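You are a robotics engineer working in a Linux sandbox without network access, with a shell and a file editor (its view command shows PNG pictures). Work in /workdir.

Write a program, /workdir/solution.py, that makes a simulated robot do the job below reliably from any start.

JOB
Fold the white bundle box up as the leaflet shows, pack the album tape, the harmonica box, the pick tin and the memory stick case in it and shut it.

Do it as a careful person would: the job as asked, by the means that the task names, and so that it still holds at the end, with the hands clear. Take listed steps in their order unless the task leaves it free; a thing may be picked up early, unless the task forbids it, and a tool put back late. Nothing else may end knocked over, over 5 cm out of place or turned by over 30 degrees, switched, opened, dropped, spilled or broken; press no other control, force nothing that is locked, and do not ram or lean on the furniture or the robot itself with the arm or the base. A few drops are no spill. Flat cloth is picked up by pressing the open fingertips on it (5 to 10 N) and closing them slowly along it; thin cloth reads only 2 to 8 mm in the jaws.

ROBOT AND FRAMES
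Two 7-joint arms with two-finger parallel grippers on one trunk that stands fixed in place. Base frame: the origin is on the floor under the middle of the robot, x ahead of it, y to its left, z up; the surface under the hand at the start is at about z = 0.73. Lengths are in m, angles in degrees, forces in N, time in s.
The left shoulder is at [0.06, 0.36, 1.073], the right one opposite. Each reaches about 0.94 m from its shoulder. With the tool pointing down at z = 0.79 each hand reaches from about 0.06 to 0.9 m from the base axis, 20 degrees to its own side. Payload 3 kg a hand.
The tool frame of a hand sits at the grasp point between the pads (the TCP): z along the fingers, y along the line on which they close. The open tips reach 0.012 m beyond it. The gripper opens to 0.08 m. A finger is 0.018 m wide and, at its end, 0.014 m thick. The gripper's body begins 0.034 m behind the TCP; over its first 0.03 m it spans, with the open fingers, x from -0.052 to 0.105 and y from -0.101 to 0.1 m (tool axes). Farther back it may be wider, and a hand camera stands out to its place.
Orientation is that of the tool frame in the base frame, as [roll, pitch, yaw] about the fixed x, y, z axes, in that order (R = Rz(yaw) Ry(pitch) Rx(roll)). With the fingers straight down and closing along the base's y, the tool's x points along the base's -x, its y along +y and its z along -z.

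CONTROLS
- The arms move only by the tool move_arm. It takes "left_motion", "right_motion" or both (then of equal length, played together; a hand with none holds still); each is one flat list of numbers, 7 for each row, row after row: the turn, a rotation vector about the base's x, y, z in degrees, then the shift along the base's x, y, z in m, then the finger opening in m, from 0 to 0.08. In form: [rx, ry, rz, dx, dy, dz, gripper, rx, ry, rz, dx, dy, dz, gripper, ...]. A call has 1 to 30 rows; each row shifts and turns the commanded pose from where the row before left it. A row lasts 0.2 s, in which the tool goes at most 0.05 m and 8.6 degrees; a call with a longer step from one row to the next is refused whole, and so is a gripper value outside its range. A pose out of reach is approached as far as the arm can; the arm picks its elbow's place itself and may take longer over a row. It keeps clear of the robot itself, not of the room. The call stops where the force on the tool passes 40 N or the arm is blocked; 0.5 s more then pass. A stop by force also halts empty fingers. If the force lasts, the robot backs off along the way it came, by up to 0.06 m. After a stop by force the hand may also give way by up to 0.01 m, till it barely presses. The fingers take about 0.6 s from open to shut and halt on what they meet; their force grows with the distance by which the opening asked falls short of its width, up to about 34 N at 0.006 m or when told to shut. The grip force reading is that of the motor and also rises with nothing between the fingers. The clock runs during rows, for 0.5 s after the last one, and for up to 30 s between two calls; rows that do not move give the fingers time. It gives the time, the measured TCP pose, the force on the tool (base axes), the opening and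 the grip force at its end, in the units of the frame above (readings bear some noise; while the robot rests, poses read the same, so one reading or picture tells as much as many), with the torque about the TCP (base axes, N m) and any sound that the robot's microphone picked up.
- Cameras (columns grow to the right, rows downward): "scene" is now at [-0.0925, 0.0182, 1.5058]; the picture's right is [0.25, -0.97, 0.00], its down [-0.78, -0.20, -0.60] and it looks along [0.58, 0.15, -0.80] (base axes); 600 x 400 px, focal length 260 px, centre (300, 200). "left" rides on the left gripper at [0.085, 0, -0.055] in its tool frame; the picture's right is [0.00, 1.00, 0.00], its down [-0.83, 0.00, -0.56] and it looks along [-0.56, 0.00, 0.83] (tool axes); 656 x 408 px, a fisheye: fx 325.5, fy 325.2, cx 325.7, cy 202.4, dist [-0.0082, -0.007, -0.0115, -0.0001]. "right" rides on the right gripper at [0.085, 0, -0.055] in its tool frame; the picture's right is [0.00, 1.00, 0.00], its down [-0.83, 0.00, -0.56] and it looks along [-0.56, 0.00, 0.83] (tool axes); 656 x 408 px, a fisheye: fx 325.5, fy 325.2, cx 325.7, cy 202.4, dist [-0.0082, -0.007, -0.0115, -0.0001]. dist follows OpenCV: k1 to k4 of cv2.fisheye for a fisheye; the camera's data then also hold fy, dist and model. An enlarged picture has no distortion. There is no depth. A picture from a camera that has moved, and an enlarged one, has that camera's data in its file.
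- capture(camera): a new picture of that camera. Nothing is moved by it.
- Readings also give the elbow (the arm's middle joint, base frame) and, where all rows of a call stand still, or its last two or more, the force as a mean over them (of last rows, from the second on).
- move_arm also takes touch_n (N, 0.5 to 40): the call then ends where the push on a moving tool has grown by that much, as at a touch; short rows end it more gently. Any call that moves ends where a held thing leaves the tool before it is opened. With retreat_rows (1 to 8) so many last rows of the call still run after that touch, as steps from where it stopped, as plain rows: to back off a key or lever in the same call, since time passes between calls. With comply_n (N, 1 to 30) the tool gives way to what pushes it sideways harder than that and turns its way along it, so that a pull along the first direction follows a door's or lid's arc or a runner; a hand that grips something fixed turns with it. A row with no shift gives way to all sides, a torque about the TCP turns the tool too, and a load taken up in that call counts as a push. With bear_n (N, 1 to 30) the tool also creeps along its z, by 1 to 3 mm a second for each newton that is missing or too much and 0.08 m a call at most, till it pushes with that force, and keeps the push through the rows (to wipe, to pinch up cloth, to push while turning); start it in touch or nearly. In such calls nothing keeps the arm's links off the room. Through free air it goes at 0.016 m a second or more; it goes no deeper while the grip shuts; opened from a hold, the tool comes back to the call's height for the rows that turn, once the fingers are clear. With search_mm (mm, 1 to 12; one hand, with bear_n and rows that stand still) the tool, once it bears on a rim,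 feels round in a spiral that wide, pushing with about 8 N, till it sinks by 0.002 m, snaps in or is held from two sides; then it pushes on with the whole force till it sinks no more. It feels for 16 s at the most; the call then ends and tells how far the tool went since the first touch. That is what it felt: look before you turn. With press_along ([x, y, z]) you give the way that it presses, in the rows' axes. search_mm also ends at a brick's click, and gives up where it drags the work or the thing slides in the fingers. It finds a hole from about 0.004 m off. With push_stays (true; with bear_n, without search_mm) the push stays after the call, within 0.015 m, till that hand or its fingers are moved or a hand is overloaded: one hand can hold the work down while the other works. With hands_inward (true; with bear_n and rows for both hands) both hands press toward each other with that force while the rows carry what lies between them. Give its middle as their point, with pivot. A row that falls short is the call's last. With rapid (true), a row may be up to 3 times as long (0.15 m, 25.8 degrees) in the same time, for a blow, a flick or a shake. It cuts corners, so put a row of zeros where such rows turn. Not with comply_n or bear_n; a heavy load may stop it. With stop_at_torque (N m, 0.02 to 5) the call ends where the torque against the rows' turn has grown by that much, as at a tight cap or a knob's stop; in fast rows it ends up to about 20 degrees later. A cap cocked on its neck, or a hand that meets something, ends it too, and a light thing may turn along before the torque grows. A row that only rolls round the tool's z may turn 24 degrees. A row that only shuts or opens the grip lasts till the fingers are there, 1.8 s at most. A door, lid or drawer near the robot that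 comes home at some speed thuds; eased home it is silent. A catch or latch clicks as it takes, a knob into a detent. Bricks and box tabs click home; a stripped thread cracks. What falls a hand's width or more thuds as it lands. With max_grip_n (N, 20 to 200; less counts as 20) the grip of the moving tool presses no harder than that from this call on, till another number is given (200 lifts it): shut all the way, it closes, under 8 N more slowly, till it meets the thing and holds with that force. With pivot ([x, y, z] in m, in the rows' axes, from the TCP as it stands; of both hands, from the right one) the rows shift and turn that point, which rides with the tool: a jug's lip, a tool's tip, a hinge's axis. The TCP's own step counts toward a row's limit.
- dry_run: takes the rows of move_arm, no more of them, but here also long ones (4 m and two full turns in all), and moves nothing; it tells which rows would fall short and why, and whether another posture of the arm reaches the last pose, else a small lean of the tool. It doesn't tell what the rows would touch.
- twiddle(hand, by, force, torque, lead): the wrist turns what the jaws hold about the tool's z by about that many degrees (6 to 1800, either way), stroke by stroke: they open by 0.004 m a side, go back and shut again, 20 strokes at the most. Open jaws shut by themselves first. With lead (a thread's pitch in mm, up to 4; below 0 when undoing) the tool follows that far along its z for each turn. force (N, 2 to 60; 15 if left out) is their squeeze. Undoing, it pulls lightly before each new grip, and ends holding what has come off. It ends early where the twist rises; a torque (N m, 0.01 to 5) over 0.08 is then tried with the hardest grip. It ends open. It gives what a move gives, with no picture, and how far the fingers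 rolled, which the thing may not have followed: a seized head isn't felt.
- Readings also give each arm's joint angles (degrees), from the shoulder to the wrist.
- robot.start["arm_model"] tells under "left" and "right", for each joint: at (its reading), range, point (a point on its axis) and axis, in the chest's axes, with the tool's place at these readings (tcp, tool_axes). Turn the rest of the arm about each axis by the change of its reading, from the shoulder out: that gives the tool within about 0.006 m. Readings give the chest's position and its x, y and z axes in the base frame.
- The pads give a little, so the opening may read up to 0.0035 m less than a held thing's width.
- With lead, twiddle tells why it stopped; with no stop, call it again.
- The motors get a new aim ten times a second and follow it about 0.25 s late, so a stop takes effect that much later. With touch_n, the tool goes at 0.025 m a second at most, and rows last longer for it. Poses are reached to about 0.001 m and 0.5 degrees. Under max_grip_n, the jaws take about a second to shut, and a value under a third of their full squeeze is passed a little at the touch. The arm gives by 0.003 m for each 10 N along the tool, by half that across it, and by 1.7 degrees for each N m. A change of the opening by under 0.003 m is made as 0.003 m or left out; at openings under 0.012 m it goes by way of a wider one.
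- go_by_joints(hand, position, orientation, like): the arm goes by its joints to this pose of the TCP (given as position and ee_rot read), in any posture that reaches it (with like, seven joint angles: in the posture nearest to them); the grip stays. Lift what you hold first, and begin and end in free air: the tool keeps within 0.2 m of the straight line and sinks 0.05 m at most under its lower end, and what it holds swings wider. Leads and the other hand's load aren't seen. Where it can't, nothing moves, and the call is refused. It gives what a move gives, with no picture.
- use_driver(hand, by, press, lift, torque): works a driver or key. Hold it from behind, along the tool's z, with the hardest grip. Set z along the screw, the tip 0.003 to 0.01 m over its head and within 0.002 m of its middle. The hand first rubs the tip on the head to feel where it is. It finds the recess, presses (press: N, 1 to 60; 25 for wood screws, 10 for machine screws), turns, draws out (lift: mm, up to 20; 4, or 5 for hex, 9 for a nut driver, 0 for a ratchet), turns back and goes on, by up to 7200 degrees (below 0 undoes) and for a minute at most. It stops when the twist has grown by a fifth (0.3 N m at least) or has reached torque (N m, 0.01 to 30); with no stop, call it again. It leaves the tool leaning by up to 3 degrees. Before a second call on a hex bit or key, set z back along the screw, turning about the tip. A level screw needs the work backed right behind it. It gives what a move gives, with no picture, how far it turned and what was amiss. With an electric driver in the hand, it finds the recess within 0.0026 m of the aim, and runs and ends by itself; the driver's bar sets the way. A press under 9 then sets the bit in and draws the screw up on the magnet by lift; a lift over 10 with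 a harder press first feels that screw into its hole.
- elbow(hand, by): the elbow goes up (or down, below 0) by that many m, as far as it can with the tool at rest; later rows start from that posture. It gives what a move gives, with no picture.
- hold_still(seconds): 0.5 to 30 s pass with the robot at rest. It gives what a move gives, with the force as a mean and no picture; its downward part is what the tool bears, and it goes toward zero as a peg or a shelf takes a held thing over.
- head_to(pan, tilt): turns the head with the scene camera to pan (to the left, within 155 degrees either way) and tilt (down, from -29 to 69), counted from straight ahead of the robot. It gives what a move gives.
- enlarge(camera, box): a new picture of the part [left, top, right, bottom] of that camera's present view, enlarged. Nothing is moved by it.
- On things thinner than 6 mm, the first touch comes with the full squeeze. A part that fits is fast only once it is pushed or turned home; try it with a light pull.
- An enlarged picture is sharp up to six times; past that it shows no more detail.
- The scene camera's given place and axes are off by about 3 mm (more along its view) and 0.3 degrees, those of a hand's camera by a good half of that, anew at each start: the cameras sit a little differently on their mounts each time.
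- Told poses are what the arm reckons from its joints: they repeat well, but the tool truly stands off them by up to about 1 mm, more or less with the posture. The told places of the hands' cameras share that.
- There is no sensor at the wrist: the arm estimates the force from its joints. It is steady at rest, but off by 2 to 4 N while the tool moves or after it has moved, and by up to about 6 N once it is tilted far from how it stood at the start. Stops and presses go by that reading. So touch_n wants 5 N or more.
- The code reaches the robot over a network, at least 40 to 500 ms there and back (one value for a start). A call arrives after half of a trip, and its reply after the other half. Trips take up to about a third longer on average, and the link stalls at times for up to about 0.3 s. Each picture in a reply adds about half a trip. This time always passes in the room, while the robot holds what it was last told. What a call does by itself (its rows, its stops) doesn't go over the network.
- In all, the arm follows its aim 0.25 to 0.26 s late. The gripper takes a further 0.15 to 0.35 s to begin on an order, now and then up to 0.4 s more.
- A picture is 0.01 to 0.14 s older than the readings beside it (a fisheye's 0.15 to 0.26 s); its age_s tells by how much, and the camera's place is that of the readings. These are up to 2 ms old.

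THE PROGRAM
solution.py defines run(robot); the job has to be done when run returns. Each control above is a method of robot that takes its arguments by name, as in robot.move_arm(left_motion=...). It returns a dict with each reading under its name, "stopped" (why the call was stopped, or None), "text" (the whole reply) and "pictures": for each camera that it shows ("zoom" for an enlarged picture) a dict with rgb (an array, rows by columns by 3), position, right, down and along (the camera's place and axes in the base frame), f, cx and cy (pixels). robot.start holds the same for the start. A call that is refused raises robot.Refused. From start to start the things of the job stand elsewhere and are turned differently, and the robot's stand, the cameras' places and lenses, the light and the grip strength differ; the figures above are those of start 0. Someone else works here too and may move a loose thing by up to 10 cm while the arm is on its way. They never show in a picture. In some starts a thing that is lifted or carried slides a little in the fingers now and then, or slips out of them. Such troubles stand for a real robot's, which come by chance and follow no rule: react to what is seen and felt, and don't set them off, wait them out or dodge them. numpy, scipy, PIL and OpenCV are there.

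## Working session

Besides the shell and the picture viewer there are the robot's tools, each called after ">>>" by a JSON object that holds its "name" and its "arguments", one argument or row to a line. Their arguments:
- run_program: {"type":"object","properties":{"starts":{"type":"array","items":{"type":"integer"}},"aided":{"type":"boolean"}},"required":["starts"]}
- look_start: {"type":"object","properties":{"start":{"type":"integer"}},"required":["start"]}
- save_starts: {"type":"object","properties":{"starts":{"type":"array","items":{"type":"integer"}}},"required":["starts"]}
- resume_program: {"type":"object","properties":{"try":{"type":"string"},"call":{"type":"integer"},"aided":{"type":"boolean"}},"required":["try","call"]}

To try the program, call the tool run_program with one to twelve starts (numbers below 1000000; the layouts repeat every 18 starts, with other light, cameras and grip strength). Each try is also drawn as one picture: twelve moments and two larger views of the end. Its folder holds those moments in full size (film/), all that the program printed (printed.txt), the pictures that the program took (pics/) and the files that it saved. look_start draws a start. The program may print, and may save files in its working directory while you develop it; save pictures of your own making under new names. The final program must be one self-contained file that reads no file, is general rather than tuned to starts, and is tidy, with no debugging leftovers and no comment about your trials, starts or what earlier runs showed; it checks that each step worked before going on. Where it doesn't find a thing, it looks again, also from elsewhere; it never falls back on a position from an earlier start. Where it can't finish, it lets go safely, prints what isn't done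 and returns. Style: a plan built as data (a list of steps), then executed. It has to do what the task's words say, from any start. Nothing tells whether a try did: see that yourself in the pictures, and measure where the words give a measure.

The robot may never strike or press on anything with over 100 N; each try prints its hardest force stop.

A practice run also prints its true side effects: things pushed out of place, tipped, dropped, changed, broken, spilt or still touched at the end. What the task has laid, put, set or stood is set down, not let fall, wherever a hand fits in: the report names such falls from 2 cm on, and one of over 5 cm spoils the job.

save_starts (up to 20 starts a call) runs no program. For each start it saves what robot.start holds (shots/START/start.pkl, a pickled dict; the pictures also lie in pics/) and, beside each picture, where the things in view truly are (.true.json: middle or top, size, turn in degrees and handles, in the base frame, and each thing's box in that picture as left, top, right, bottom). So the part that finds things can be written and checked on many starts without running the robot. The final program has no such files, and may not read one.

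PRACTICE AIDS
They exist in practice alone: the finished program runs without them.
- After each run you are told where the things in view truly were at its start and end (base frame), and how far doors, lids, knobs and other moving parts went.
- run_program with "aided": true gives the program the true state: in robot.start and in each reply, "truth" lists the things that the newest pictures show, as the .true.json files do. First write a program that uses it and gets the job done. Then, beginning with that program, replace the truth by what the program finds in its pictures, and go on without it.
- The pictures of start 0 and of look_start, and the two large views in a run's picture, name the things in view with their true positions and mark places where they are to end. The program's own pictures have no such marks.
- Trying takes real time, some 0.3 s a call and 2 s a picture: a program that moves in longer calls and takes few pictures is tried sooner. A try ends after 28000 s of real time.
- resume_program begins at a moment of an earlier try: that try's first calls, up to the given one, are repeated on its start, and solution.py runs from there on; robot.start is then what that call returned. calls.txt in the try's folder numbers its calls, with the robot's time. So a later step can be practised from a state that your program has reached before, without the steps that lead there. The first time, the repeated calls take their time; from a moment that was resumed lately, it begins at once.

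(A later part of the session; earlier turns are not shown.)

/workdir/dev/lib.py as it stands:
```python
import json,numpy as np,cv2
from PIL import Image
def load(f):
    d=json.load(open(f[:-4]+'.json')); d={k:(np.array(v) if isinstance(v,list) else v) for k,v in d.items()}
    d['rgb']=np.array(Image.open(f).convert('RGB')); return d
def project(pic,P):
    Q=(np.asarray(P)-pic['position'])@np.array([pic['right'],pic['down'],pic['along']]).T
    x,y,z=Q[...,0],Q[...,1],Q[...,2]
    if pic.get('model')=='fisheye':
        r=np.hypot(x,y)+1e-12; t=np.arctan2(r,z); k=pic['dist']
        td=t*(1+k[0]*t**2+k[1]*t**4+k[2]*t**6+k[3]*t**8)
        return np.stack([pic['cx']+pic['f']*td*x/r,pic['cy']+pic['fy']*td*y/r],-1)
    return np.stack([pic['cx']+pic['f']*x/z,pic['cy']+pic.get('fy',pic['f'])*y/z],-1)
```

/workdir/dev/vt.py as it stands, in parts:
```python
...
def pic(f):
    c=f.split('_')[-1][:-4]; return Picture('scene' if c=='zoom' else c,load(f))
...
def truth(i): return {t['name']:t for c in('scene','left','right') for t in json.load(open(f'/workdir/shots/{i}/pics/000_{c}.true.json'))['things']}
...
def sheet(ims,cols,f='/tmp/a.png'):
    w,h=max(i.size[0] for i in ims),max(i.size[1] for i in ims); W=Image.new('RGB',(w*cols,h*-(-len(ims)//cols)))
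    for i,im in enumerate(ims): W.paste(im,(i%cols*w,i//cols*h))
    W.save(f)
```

```bash
cd /workdir/dev; sed -n 70,83p xbase.py; sed -n 401,470p xbase.py; echo ------; tail -32 ../runs/077_start13/solution.py | cut -c1-260; echo -----; cut -c1-250 ../runs/077_start13/printed.txt | tail -50
```

```text
def down(cam,*leans):
    """fingers down, camera toward heading cam; each lean (heading, degrees) tips the wrist toward that heading"""
    R=rot('z',cam-180)*DOWN
    for d,a in leans: R=Rot.from_rotvec(a*np.array([-np.sin(np.radians(d)),np.cos(np.radians(d)),0]),degrees=True)*R
    return R
def tip(p,R,toward=None,g=0):
    """pose whose fingertip rim, on the side facing heading toward, is at p (height: lowest corner)"""
    half=np.array([9,13+g/2]); C=R.apply([[sx*half[0],sy*half[1],12.5] for sx in(-1,1) for sy in(-1,1)])
    o=R.apply([0,0,12.5])
    if toward is not None:
        d=np.array([np.cos(np.radians(toward)),np.sin(np.radians(toward)),0]); o=o+d*((C-o)@d).max()
    o[2]=C[:,2].min()
    return (np.array(p,float)-o,R,g)
SH={'left side':'ls','right side':'rs','left front ear':'lfe','right front ear':'rfe','left back ear':'lbe','right back ear':'rbe','front wall':'fw','wall top':'wt','inner wall':'iw','back wall':'bw','lid':'lid','left lid wing':'lw','right lid wing':'rw','lid flap':'flap'}
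def sidegrip(z=40,g=0,tilt=0,v=-25):
    Q=rot('x',tilt); o=np.array([0,-88,0]); return (o+Q.apply(np.array([-106.5,v,z])-o),Q*down(270,(270,12)),g)
def fl(v,z,lean,g,dep,u=-40):
    R=down(180,(90,lean)); return (np.array([u,v,z])-R.apply([0,g/2,12.5-dep]),R,g)
def xl(v,z,lean,dep,u=-20,g=20):
    R=down(90,(90,lean)); return (np.array([u,v,z])-R.apply([-9.5,0,12.5-dep]),R,g)
def fl(v,z,lean,g,dep,u=-30):
    R=down(180,(90,lean)); return (np.array([u,v,z])-R.apply([0,g/2,12.5-dep]),R,g)
def ol(v,z,lean,dep=0,u=-30):
    """outer face of the closed left hand, on the side toward the front"""
    R=down(180,(90,lean)); return (np.array([u,v,z])-R.apply([0,-13-dep*.17,12.5-dep]),R,0)
def slide2(b,x,y,yaw):
    O0=b.O.copy(); y0=b.B.as_euler('xyz',degrees=True)[2]; b.O=np.array([x,y,730.]); b.B=rot('z',yaw); P=[]
    for k in np.linspace(0,1,5)[1:]:
        Q=rot('z',(y0-yaw)*(1-k)); p,R,g=sidegrip(40.5); P.append((b.B.inv().apply(O0-b.O)*(1-k)+Q.apply(p),Q*R,g))
    b.go(right=P,v=10,w=3,hold=1); state(b,'slid',('right',))
def item(b,name):
    t=b.T[name]; p=b.B.inv().apply(np.array(t['centre'])*1000-b.O); return p,t['yaw']-b.B.as_euler('xyz',degrees=True)[2]
def camfor(long_axis):
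    return (long_axis-140)%180+140
def items(b,tag=''):
    print('   ',tag,*[f"{n.split()[-1]} {item(b,n)[0]} y{item(b,n)[1]:.0f} t{b.T[n]['tilt']}" for n in('album tape','harmonica box','pick tin','memory stick case') if n in b.last])
def ff(v,z,lean,g,u):
    R=down(180,(270,lean)); return (np.array([u,v,z])-R.apply([0,-g/2,12.5]),R,g)
def sg(z,g,v=-50,lean=28): return (np.array([-106.5,v,z]),down(270,(270,lean)),g)
def lidp(ph,s=145,u=0,n=0):
    lean=min(33,90-ph+3); R=down(180,(90,lean)); c=-13 if lean<90-ph else 0
    p=np.array([u,86.5-s*sd(ph)+(1.5-n)*cd(ph),52.5+s*cd(ph)+(1.5-n)*sd(ph)])
    return (p-R.apply([0,c,12.5]),R,0)
def pinch(a,tw=113,g=0,back=0):
    r=214-3*min(1,a/50); return fl(86.5+r*cd(a)+(43+back)*cd(tw),1.5+r*sd(a)+(43+back)*sd(tw),90-tw,g,16)
def pack(b):
    b.go(right=[((0,-230,170),down(180),45)]); b.cap('right'); b.cap('scene'); items(b)
    p,y=item(b,'album tape'); R=down(camfor(y)); top=9+69
    b.go(right=[((p[0],p[1],150),R,45),((p[0],p[1],top-20+12.5),R,45)]); b.go(right=[(None,None,10)],hold=3); b.show('grip',('right',))
    U=-39; vf=5
    def lay(h,lean,g=10):
        R=down(180,(270,lean)); return (np.array([U,vf,3+h])-R.apply([0,-8.5,12.5+49]),R,g)
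    b.go(right=[((p[0],p[1],140),R,10),lay(70,0),lay(12,21)],carrying=True); b.go(right=[lay(-.5,21)],v=4,hold=1,carrying=True); b.show('set',('right',))
    b.go(right=[lay(0,21,30),lay(0,21,50),lay(0,21,70)],hold=1); b.cap('right'); items(b,'open')
    b.go(right=[ff(-53,26,8,70,U)],v=4,w=3); b.show('down',('right',)); b.cap('right'); items(b)
    b.go(right=[((U,-10,90),down(180),70),((U,65,90),down(180),0),((U,65,27),down(180),0)]); b.go(right=[((U,31,25),down(180),0)],v=6); b.show('pushed',('right',)); b.go(right=[((U,36,110),down(180),40)]); b.cap('right'); items(b); state(b)
    for name,w,off,tz,goal,cam in(('harmonica box',34,0,12,(-39,55),180),('pick tin',50,None,8,(48,48),205),('memory stick case',38,90,8,(59,-28),180)):
        p,y=item(b,name); R=down(200 if off is None else camfor(y+off)); z=9+tz+12.5
        b.go(right=[((p[0],p[1],110),R,w+22),((p[0],p[1],z+15),R,w+22)]); b.go(right=[((p[0],p[1],z),R,w+22)],v=8); b.go(right=[(None,None,w-8)],hold=3)
        Q=down(cam)
        b.go(right=[((p[0],p[1],95),R,w-8),((*goal,95),Q,w-8),((*goal,z+6),Q,w-8)],v=25,carrying=True); b.go(right=[((*goal,z-6),Q,w-8)],v=4,hold=1,carrying=True); b.show('set',('right',))
        b.go(right=[(None,None,w+6)],hold=2); b.go(right=[((*goal,110),Q,w+6)],v=15); b.cap('right'); items(b); state(b)
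def fo(v,z,lean,dep=0,u=0,corner=13):
    """front finger of the open left hand; corner 13: outer, 0: pad side"""
    R=down(180,(90,lean)); return (np.array([u,v,z])-R.apply([0,-40-corner-dep*.17,12.5-dep]),R,80)
def lidq(ph,s,lean=33):
    return fo(86.5-s*sd(ph)+1.5*cd(ph),52.5+s*cd(ph)+1.5*sd(ph),lean,0,0,13 if lean<90-ph else 0)
def clampl(eps,va=92,za=40,n=0):
    lam=min(np.arange(0,45,.25),key=lambda l: abs(za+80*sd(l)+n-54-(va-2-va+80*cd(l))*np.tan(np.radians(eps))))
    return fl(va,za,lam,80,0,0)
def tuck(v,z,lean=15):
    R=down(270,(270,lean)); return (np.array([0,v,z])-R.apply([-9,0,12.5]),R,60)
------
        b.go(right=[(None,None,w+6)],hold=2); b.go(right=[((*goal,110),Q,w+6)],v=15); b.cap('right'); items(b); state(b)
def fo(v,z,lean,dep=0,u=0,corner=13):
    """front finger of the open left hand; corner 13: outer, 0: pad side"""
    R=down(180,(90,lean)); return (np.array([u,v,z])-R.apply([0,-40-corner-dep*.17,12.5-dep]),R,80)
def lidq(ph,s,lean=33):
    return fo(86.5-s*sd(ph)+1.5*cd(ph),52.5+s*cd(ph)+1.5*sd(ph),lean,0,0,13 if lean<90-ph else 0)
def clampl(eps,va=92,za=40,n=0):
    lam=min(np.arange(0,45,.25),key=lambda l: abs(za+80*sd(l)+n-54-(va-2-va+80*cd(l))*np.tan(np.radians(eps))))
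    return fl(va,za,lam,80,0,0)
def tuck(v,z,lean=15):
    R=down(270,(270,lean)); return (np.array([0,v,z])-R.apply([-9,0,12.5]),R,60)
def run(robot):
    b=Bot(robot); home(b,499,11); b.B=rot('z',5); b.g={'left':0,'right':24}
    b.go(right=[sg(110,24),sg(110,24),sg(44,24)],left=[fo(335,220,20,22),fo(335,110,33,22),fo(310,110,33,22)]); b.go(right=[sg(44,0)],hold=3); b.go(right=[sg(40,0)]); b.show('grip')
    b.go(left=[fo(86.5+215*cd(a),1.5+215*sd(a),33,22) for a in(32,50,65,80,90,100)],v=16,hold=1); b.show('up'); state(b,'',('left','scene'))
    b.go(left=[lidq(30,130),lidq(42,102)],v=10); b.show('42'); state(b,'',('left','scene'))
    b.go(right=[sg(42,20)],hold=2); b.go(right=[sg(80,20,-80),(np.array([-100,-190,110]),down(270,(270,20)),60),tuck(-170,80)],v=25); state(b,'off',('left','scene','right'))
    b.go(left=[lidq(55,82,30),clampl(20,97),clampl(20)],v=6,w=3,hold=1); b.show('clamp'); state(b,'',('left','scene','right')); b.zoom((0,0,60),160)
    b.go(right=[tuck(-112,72)],v=15)
    for w in((-98,72),(-89,65),(-78,60),(-64,58)):
        b.go(right=[tuck(*w)],v=4); b.show(f'{w}'); state(b,'',('right','left'))
    b.zoom((0,0,60),160)
    b.go(left=[clampl(15),clampl(10)],v=3,w=1.5,hold=1); b.show('in'); state(b,'',('right','left'))
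    b.go(right=[tuck(-100,62)],v=8); b.show('back'); state(b,'',('right','left'))
    b.go(left=[clampl(0),clampl(0,n=5)],v=3,w=1.5,hold=5); b.show('shut'); state(b,'',('right','left')); print(b.extra())
    p,R,g=clampl(0)
    b.go(left=[(p+(0,6,10),R,g),(p+(0,30,120),R,g)],right=[tuck(-110,70),tuck(-160,150)],v=15); state(b,'end',('left','scene','right'))
    b.robot.hold_still(seconds=20); state(b,'later',('left','scene','right')); b.zoom((0,0,60),160)
run0=run
def run(robot):
    try: run0(robot)
    finally: pickle.dump(LOG,open('log.pkl','wb'))
-----
grip t 498.9 l p[ -0.4 352.2  71.3] f[ 1.5  3.4 -0.6] g79.8 r p[-106.6  -49.9   44.3] f[-3.3 -2.7 14.6] g2.5  
up t 504.2 l p[  0.1  91.6 174.5] f[ 2.7  3.8 -1. ] g79.8 r p[-106.4  -49.7   44.1] f[-2.4  0.  12.1] g2.5  
     box [0. 0. 1.] 5.0 0 ls=90 lbe=90 fw=90 wt=83 iw=96 bw=90 lid=18 lw=87 rw=92 flap=58
42 t 507.3 l p[  0.4  69.9 114.8] f[ 2.7  5.5 11.9] g80.0 r p[-106.3  -49.7   44. ] f[-1.9  0.2 10.5] g2.5  
     box [0. 0. 1.] 5.0 0 ls=90 lbe=90 rbe=90 fw=90 wt=83 iw=96 bw=90 lid=40 lw=86 rw=92
    off box [-0.1 -1.   1. ] 5.0 0 lbe=90 rbe=90 fw=90 wt=83 iw=96 bw=90 lid=40 lw=85 rw=92
clamp t 516.2 l p[ 0.7 62.7 70.6] f[2.9 2.1 2.9] g79.8 r p[   0.  -181.9   89.8] f[-0.9 -1.9  0.7] g59.6  
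     box [-0.4 -5.   1. ] 5.0 0 lbe=90 rbe=90 fw=90 wt=83 iw=96 bw=90 lid=66 rw=92 flap=58
(-98, 72) t 521.0 l p[ 0.8 63.4 71.4] f[2.5 3.  3.8] g79.8 r p[   0.2 -109.8   81.5] f[-0.9 -3.   0.4] g59.6  
     box [-0.4 -5.   1. ] 5.0 0 rs=89 lfe=90 lbe=90 rbe=90 fw=90 wt=83 iw=96 bw=90 lid=66 lw=88 rw=92 flap=63
(-89, 65) t 523.0 l p[ 0.8 63.4 71.8] f[2.2 4.  4. ] g79.8 r p[   0.3 -101.    74.2] f[-0.7 -3.9 -0.8] g59.6  
     box [-0.4 -5.   1. ] 5.0 0 rs=89 lfe=90 lbe=90 rbe=90 fw=90 wt=83 iw=96 bw=90 lid=65 lw=88 rw=92 flap=79
(-78, 60) t 525.3 l p[ 1.1 63.1 72.1] f[1.4 5.  4.6] g79.8 r p[  0.2 -90.2  69.2] f[ 0.3 -4.7 -1.2] g59.8  
     box [ 0.6 -5.1  1. ] 5.0 0 rs=89 lfe=90 lbe=90 rbe=90 fw=90 wt=83 iw=96 bw=90 lid=65 lw=88 rw=92 flap=96
(-64, 58) t 527.5 l p[ 1.1 62.9 71.6] f[3.2 4.3 4.8] g79.8 r p[  0.  -76.7  67.1] f[-1.7 -4.7 -1.4] g59.6  
     box [ 0.6 -5.1  1. ] 5.0 0 lfe=90 lbe=90 rbe=90 fw=90 wt=83 iw=96 bw=90 lid=66 lw=88 rw=92 flap=114
in t 531.2 l p[ 1.9 61.2 74.4] f[-1.3 15.9 19.5] g79.1 r p[  0.2 -80.2  64.5] f[ -1.1 -11.9  -7.6] g59.6  
     box [ 0.5 -6.1  1. ] 5.0 0 rs=89 lfe=90 lbe=90 rbe=90 fw=90 wt=83 iw=96 bw=90 lid=68 lw=88 rw=92 flap=114
back t 533.6 l p[ 1.  58.2 66.7] f[3.9 3.1 2.2] g79.8 r p[  -0.1 -111.7   71.7] f[-0.  -0.2  0. ] g59.6  
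     box [ 0.3 -8.1  1. ] 5.0 0 ls=89 rs=89 lfe=90 lbe=90 fw=90 wt=83 iw=96 bw=88 lid=78 lw=88 rw=92 flap=94
shut t 538.1 l p[ 0.3 53.2 58.7] f[1.4 1.5 3.4] g79.8 r p[  -0.2 -111.9   71.8] f[-0.  -0.2 -0.2] g59.6  
     box [ 0.3 -8.1  1. ] 5.0 0 ls=90 rs=90 lfe=90 lbe=90 fw=90 wt=83 iw=96 bw=90 lid=92 lw=88 flap=88
stops so far: 1, the hardest at 42 N
    end box [ 0.3 -8.1  1. ] 5.0 0 ls=90 rs=90 lfe=90 lbe=90 fw=90 wt=83 iw=96 bw=90 lid=92 lw=88 flap=88
    later box [ 0.3 -8.1  1. ] 5.0 0 ls=90 rs=90 lfe=90 lbe=90 fw=90 wt=83 iw=96 bw=90 lid=92 lw=88 flap=88
```

```bash
cd /workdir; ls runs | head -8; ls runs/001*/pics runs/002*/pics 2>/dev/null | head -30; ls *.png dev/*.png 2>/dev/null
```

```text
002_start0
003_start0
004_start0
005_start0
006_start0
007_start0
008_start0
009_start0
runs/002_start0/pics:
000_left.json
000_left.png
000_right.json
000_right.png
000_scene.json
000_scene.png
002_scene.json
002_scene.png
003_zoom.json
003_zoom.png
004_zoom.json
004_zoom.png
005_zoom.json
005_zoom.png
006_zoom.json
006_zoom.png
007_zoom.json
007_zoom.png
008_zoom.json
008_zoom.png
```

View /workdir/runs/002_start0/pics/003_zoom.png

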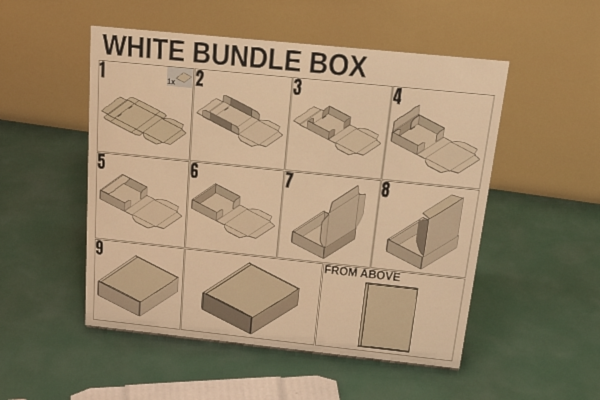

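```bash
cd /workdir/dev; export OMP_NUM_THREADS=1; ls ../runs/076_start13/pics | grep png | head -12 | tr '\n' ' '; ls ../shots | tr '\n' ' '; python3 - <<'E'
exec(open('vt.py').read())
ims=[]
for i in range(18):
    T=truth(i); p=pic(f'/workdir/shots/{i}/pics/000_right.png')
    ims.append(Image.fromarray(np.clip(p.rgb,0,255).astype('uint8')).resize((328,204),Image.LANCZOS))
sheet(ims,6)
E
```

```text
319_left.png 320_scene.png 322_left.png 323_scene.png 325_left.png 326_scene.png 328_left.png 329_scene.png 331_left.png 332_scene.png 334_scene.png 336_right.png 0 1 10 11 12 13 14 15 16 17 2 3 4 5 6 7 8 9 
```

View /tmp/a.png

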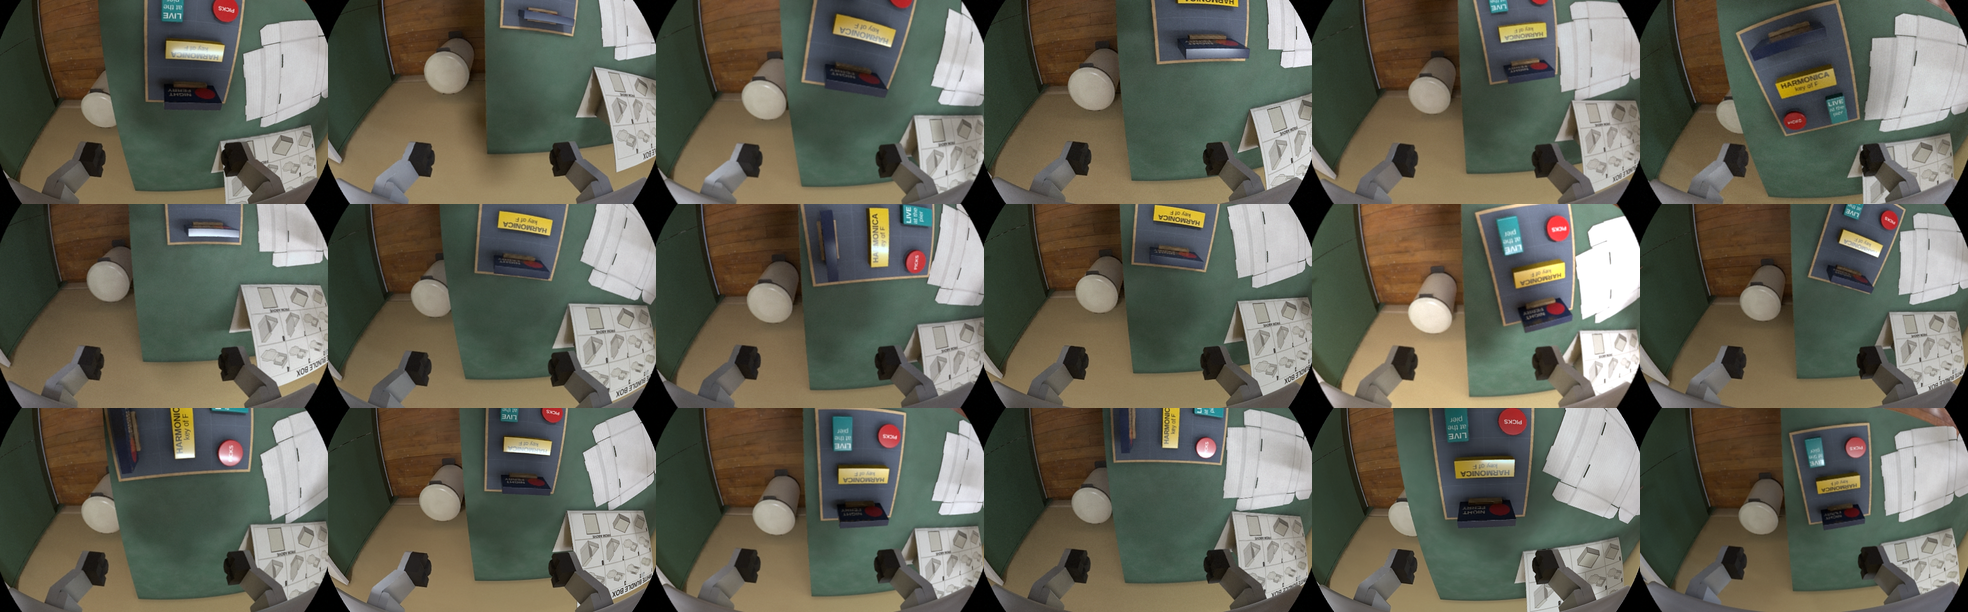

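```bash
cd /workdir/dev; export OMP_NUM_THREADS=1; ls ../runs/076_start13/pics | grep png | sed -n 12,40p | tr '\n' ' '; python3 - <<'E'
exec(open('vt.py').read())
fs=[f for f in sorted(glob.glob('/workdir/runs/076_start13/pics/*_right.png'))][:4]; print(fs)
sheet([Image.open(f).convert('RGB') for f in fs],2)
E
grep -n "set\|open\|down\|pushed\|tape" ../runs/076_start13/printed.txt | cut -c1-230 | tail -22
```

```text
336_right.png 337_scene.png 343_right.png 345_right.png 350_right.png 351_scene.png 359_right.png 360_scene.png 368_right.png 369_scene.png 377_right.png 378_scene.png 380_right.png 381_scene.png 382_scene.png 383_zoom.png ['/workdir/runs/076_start13/pics/336_right.png', '/workdir/runs/076_start13/pics/343_right.png', '/workdir/runs/076_start13/pics/345_right.png', '/workdir/runs/076_start13/pics/350_right.png']
11:     tape [  85.  -244.3   43. ] y-97 t90 box [  -4.4 -233.5   21. ] y-97 t0 tin [ -83.5 -174.4   18. ] y-97 t0 case [ -93.8 -268.8   17. ] y-97 t0
13:set t 425.6 r p[-39.2  -7.1  63.3] f[-1.8 -2.6 -0.9] g16.8  
14:    open tape [-42.   -9.4  34. ] y-180 t47 box [  -4.4 -233.5   21. ] y-97 t0 tin [ -83.5 -174.4   18. ] y-97 t0 case [ -93.8 -268.8   17. ] y-97 t0
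15:down t 430.2 r p[-38.6 -17.7  43. ] f[ 0.  -0.8  0.5] g69.7  
16:     tape [-42.7  -6.3  11. ] y-180 t0 box [  -4.4 -233.5   21. ] y-97 t0 tin [ -83.5 -174.4   18. ] y-97 t0 case [ -93.8 -268.8   17. ] y-97 t0
17:pushed t 435.0 r p[-39.3  34.   25.6] f[-0.8 -1.8  0.5] g0.0  
18:     tape [-42.2 -12.4  11. ] y-180 t0 box [  -4.4 -233.5   21. ] y-97 t0 tin [ -83.5 -174.4   18. ] y-97 t0 case [ -93.8 -268.8   17. ] y-97 t0
20:set t 450.6 r p[-38.5  58.4  27.5] f[-1.2 -0.8 -1.2] g33.4  
21:     tape [-43.2 -12.3  11. ] y-180 t0 box [-43.9  60.1  15. ] y-180 t0 tin [ -83.5 -174.4   18. ] y-97 t0 case [ -93.8 -268.8   17. ] y-97 t0
23:set t 466.8 r p[48.3 51.7 23.4] f[ 0.5 -0.5  0.1] g48.5  
24:     tape [-43.2 -12.3  11. ] y-180 t0 box [-43.9  60.1  15. ] y-180 t0 tin [46.7 52.1 12. ] y-93 t0 case [ -93.8 -268.8   17. ] y-97 t0
26:set t 484.2 r p[ 58.  -23.7  23.6] f[-1.  -0.5  0.8] g37.0  
27:     tape [-43.2 -12.3  11. ] y-180 t0 box [-43.9  60.1  15. ] y-180 t0 tin [46.7 52.1 12. ] y-93 t0 case [ 59.3 -22.3  11. ] y-91 t0
```

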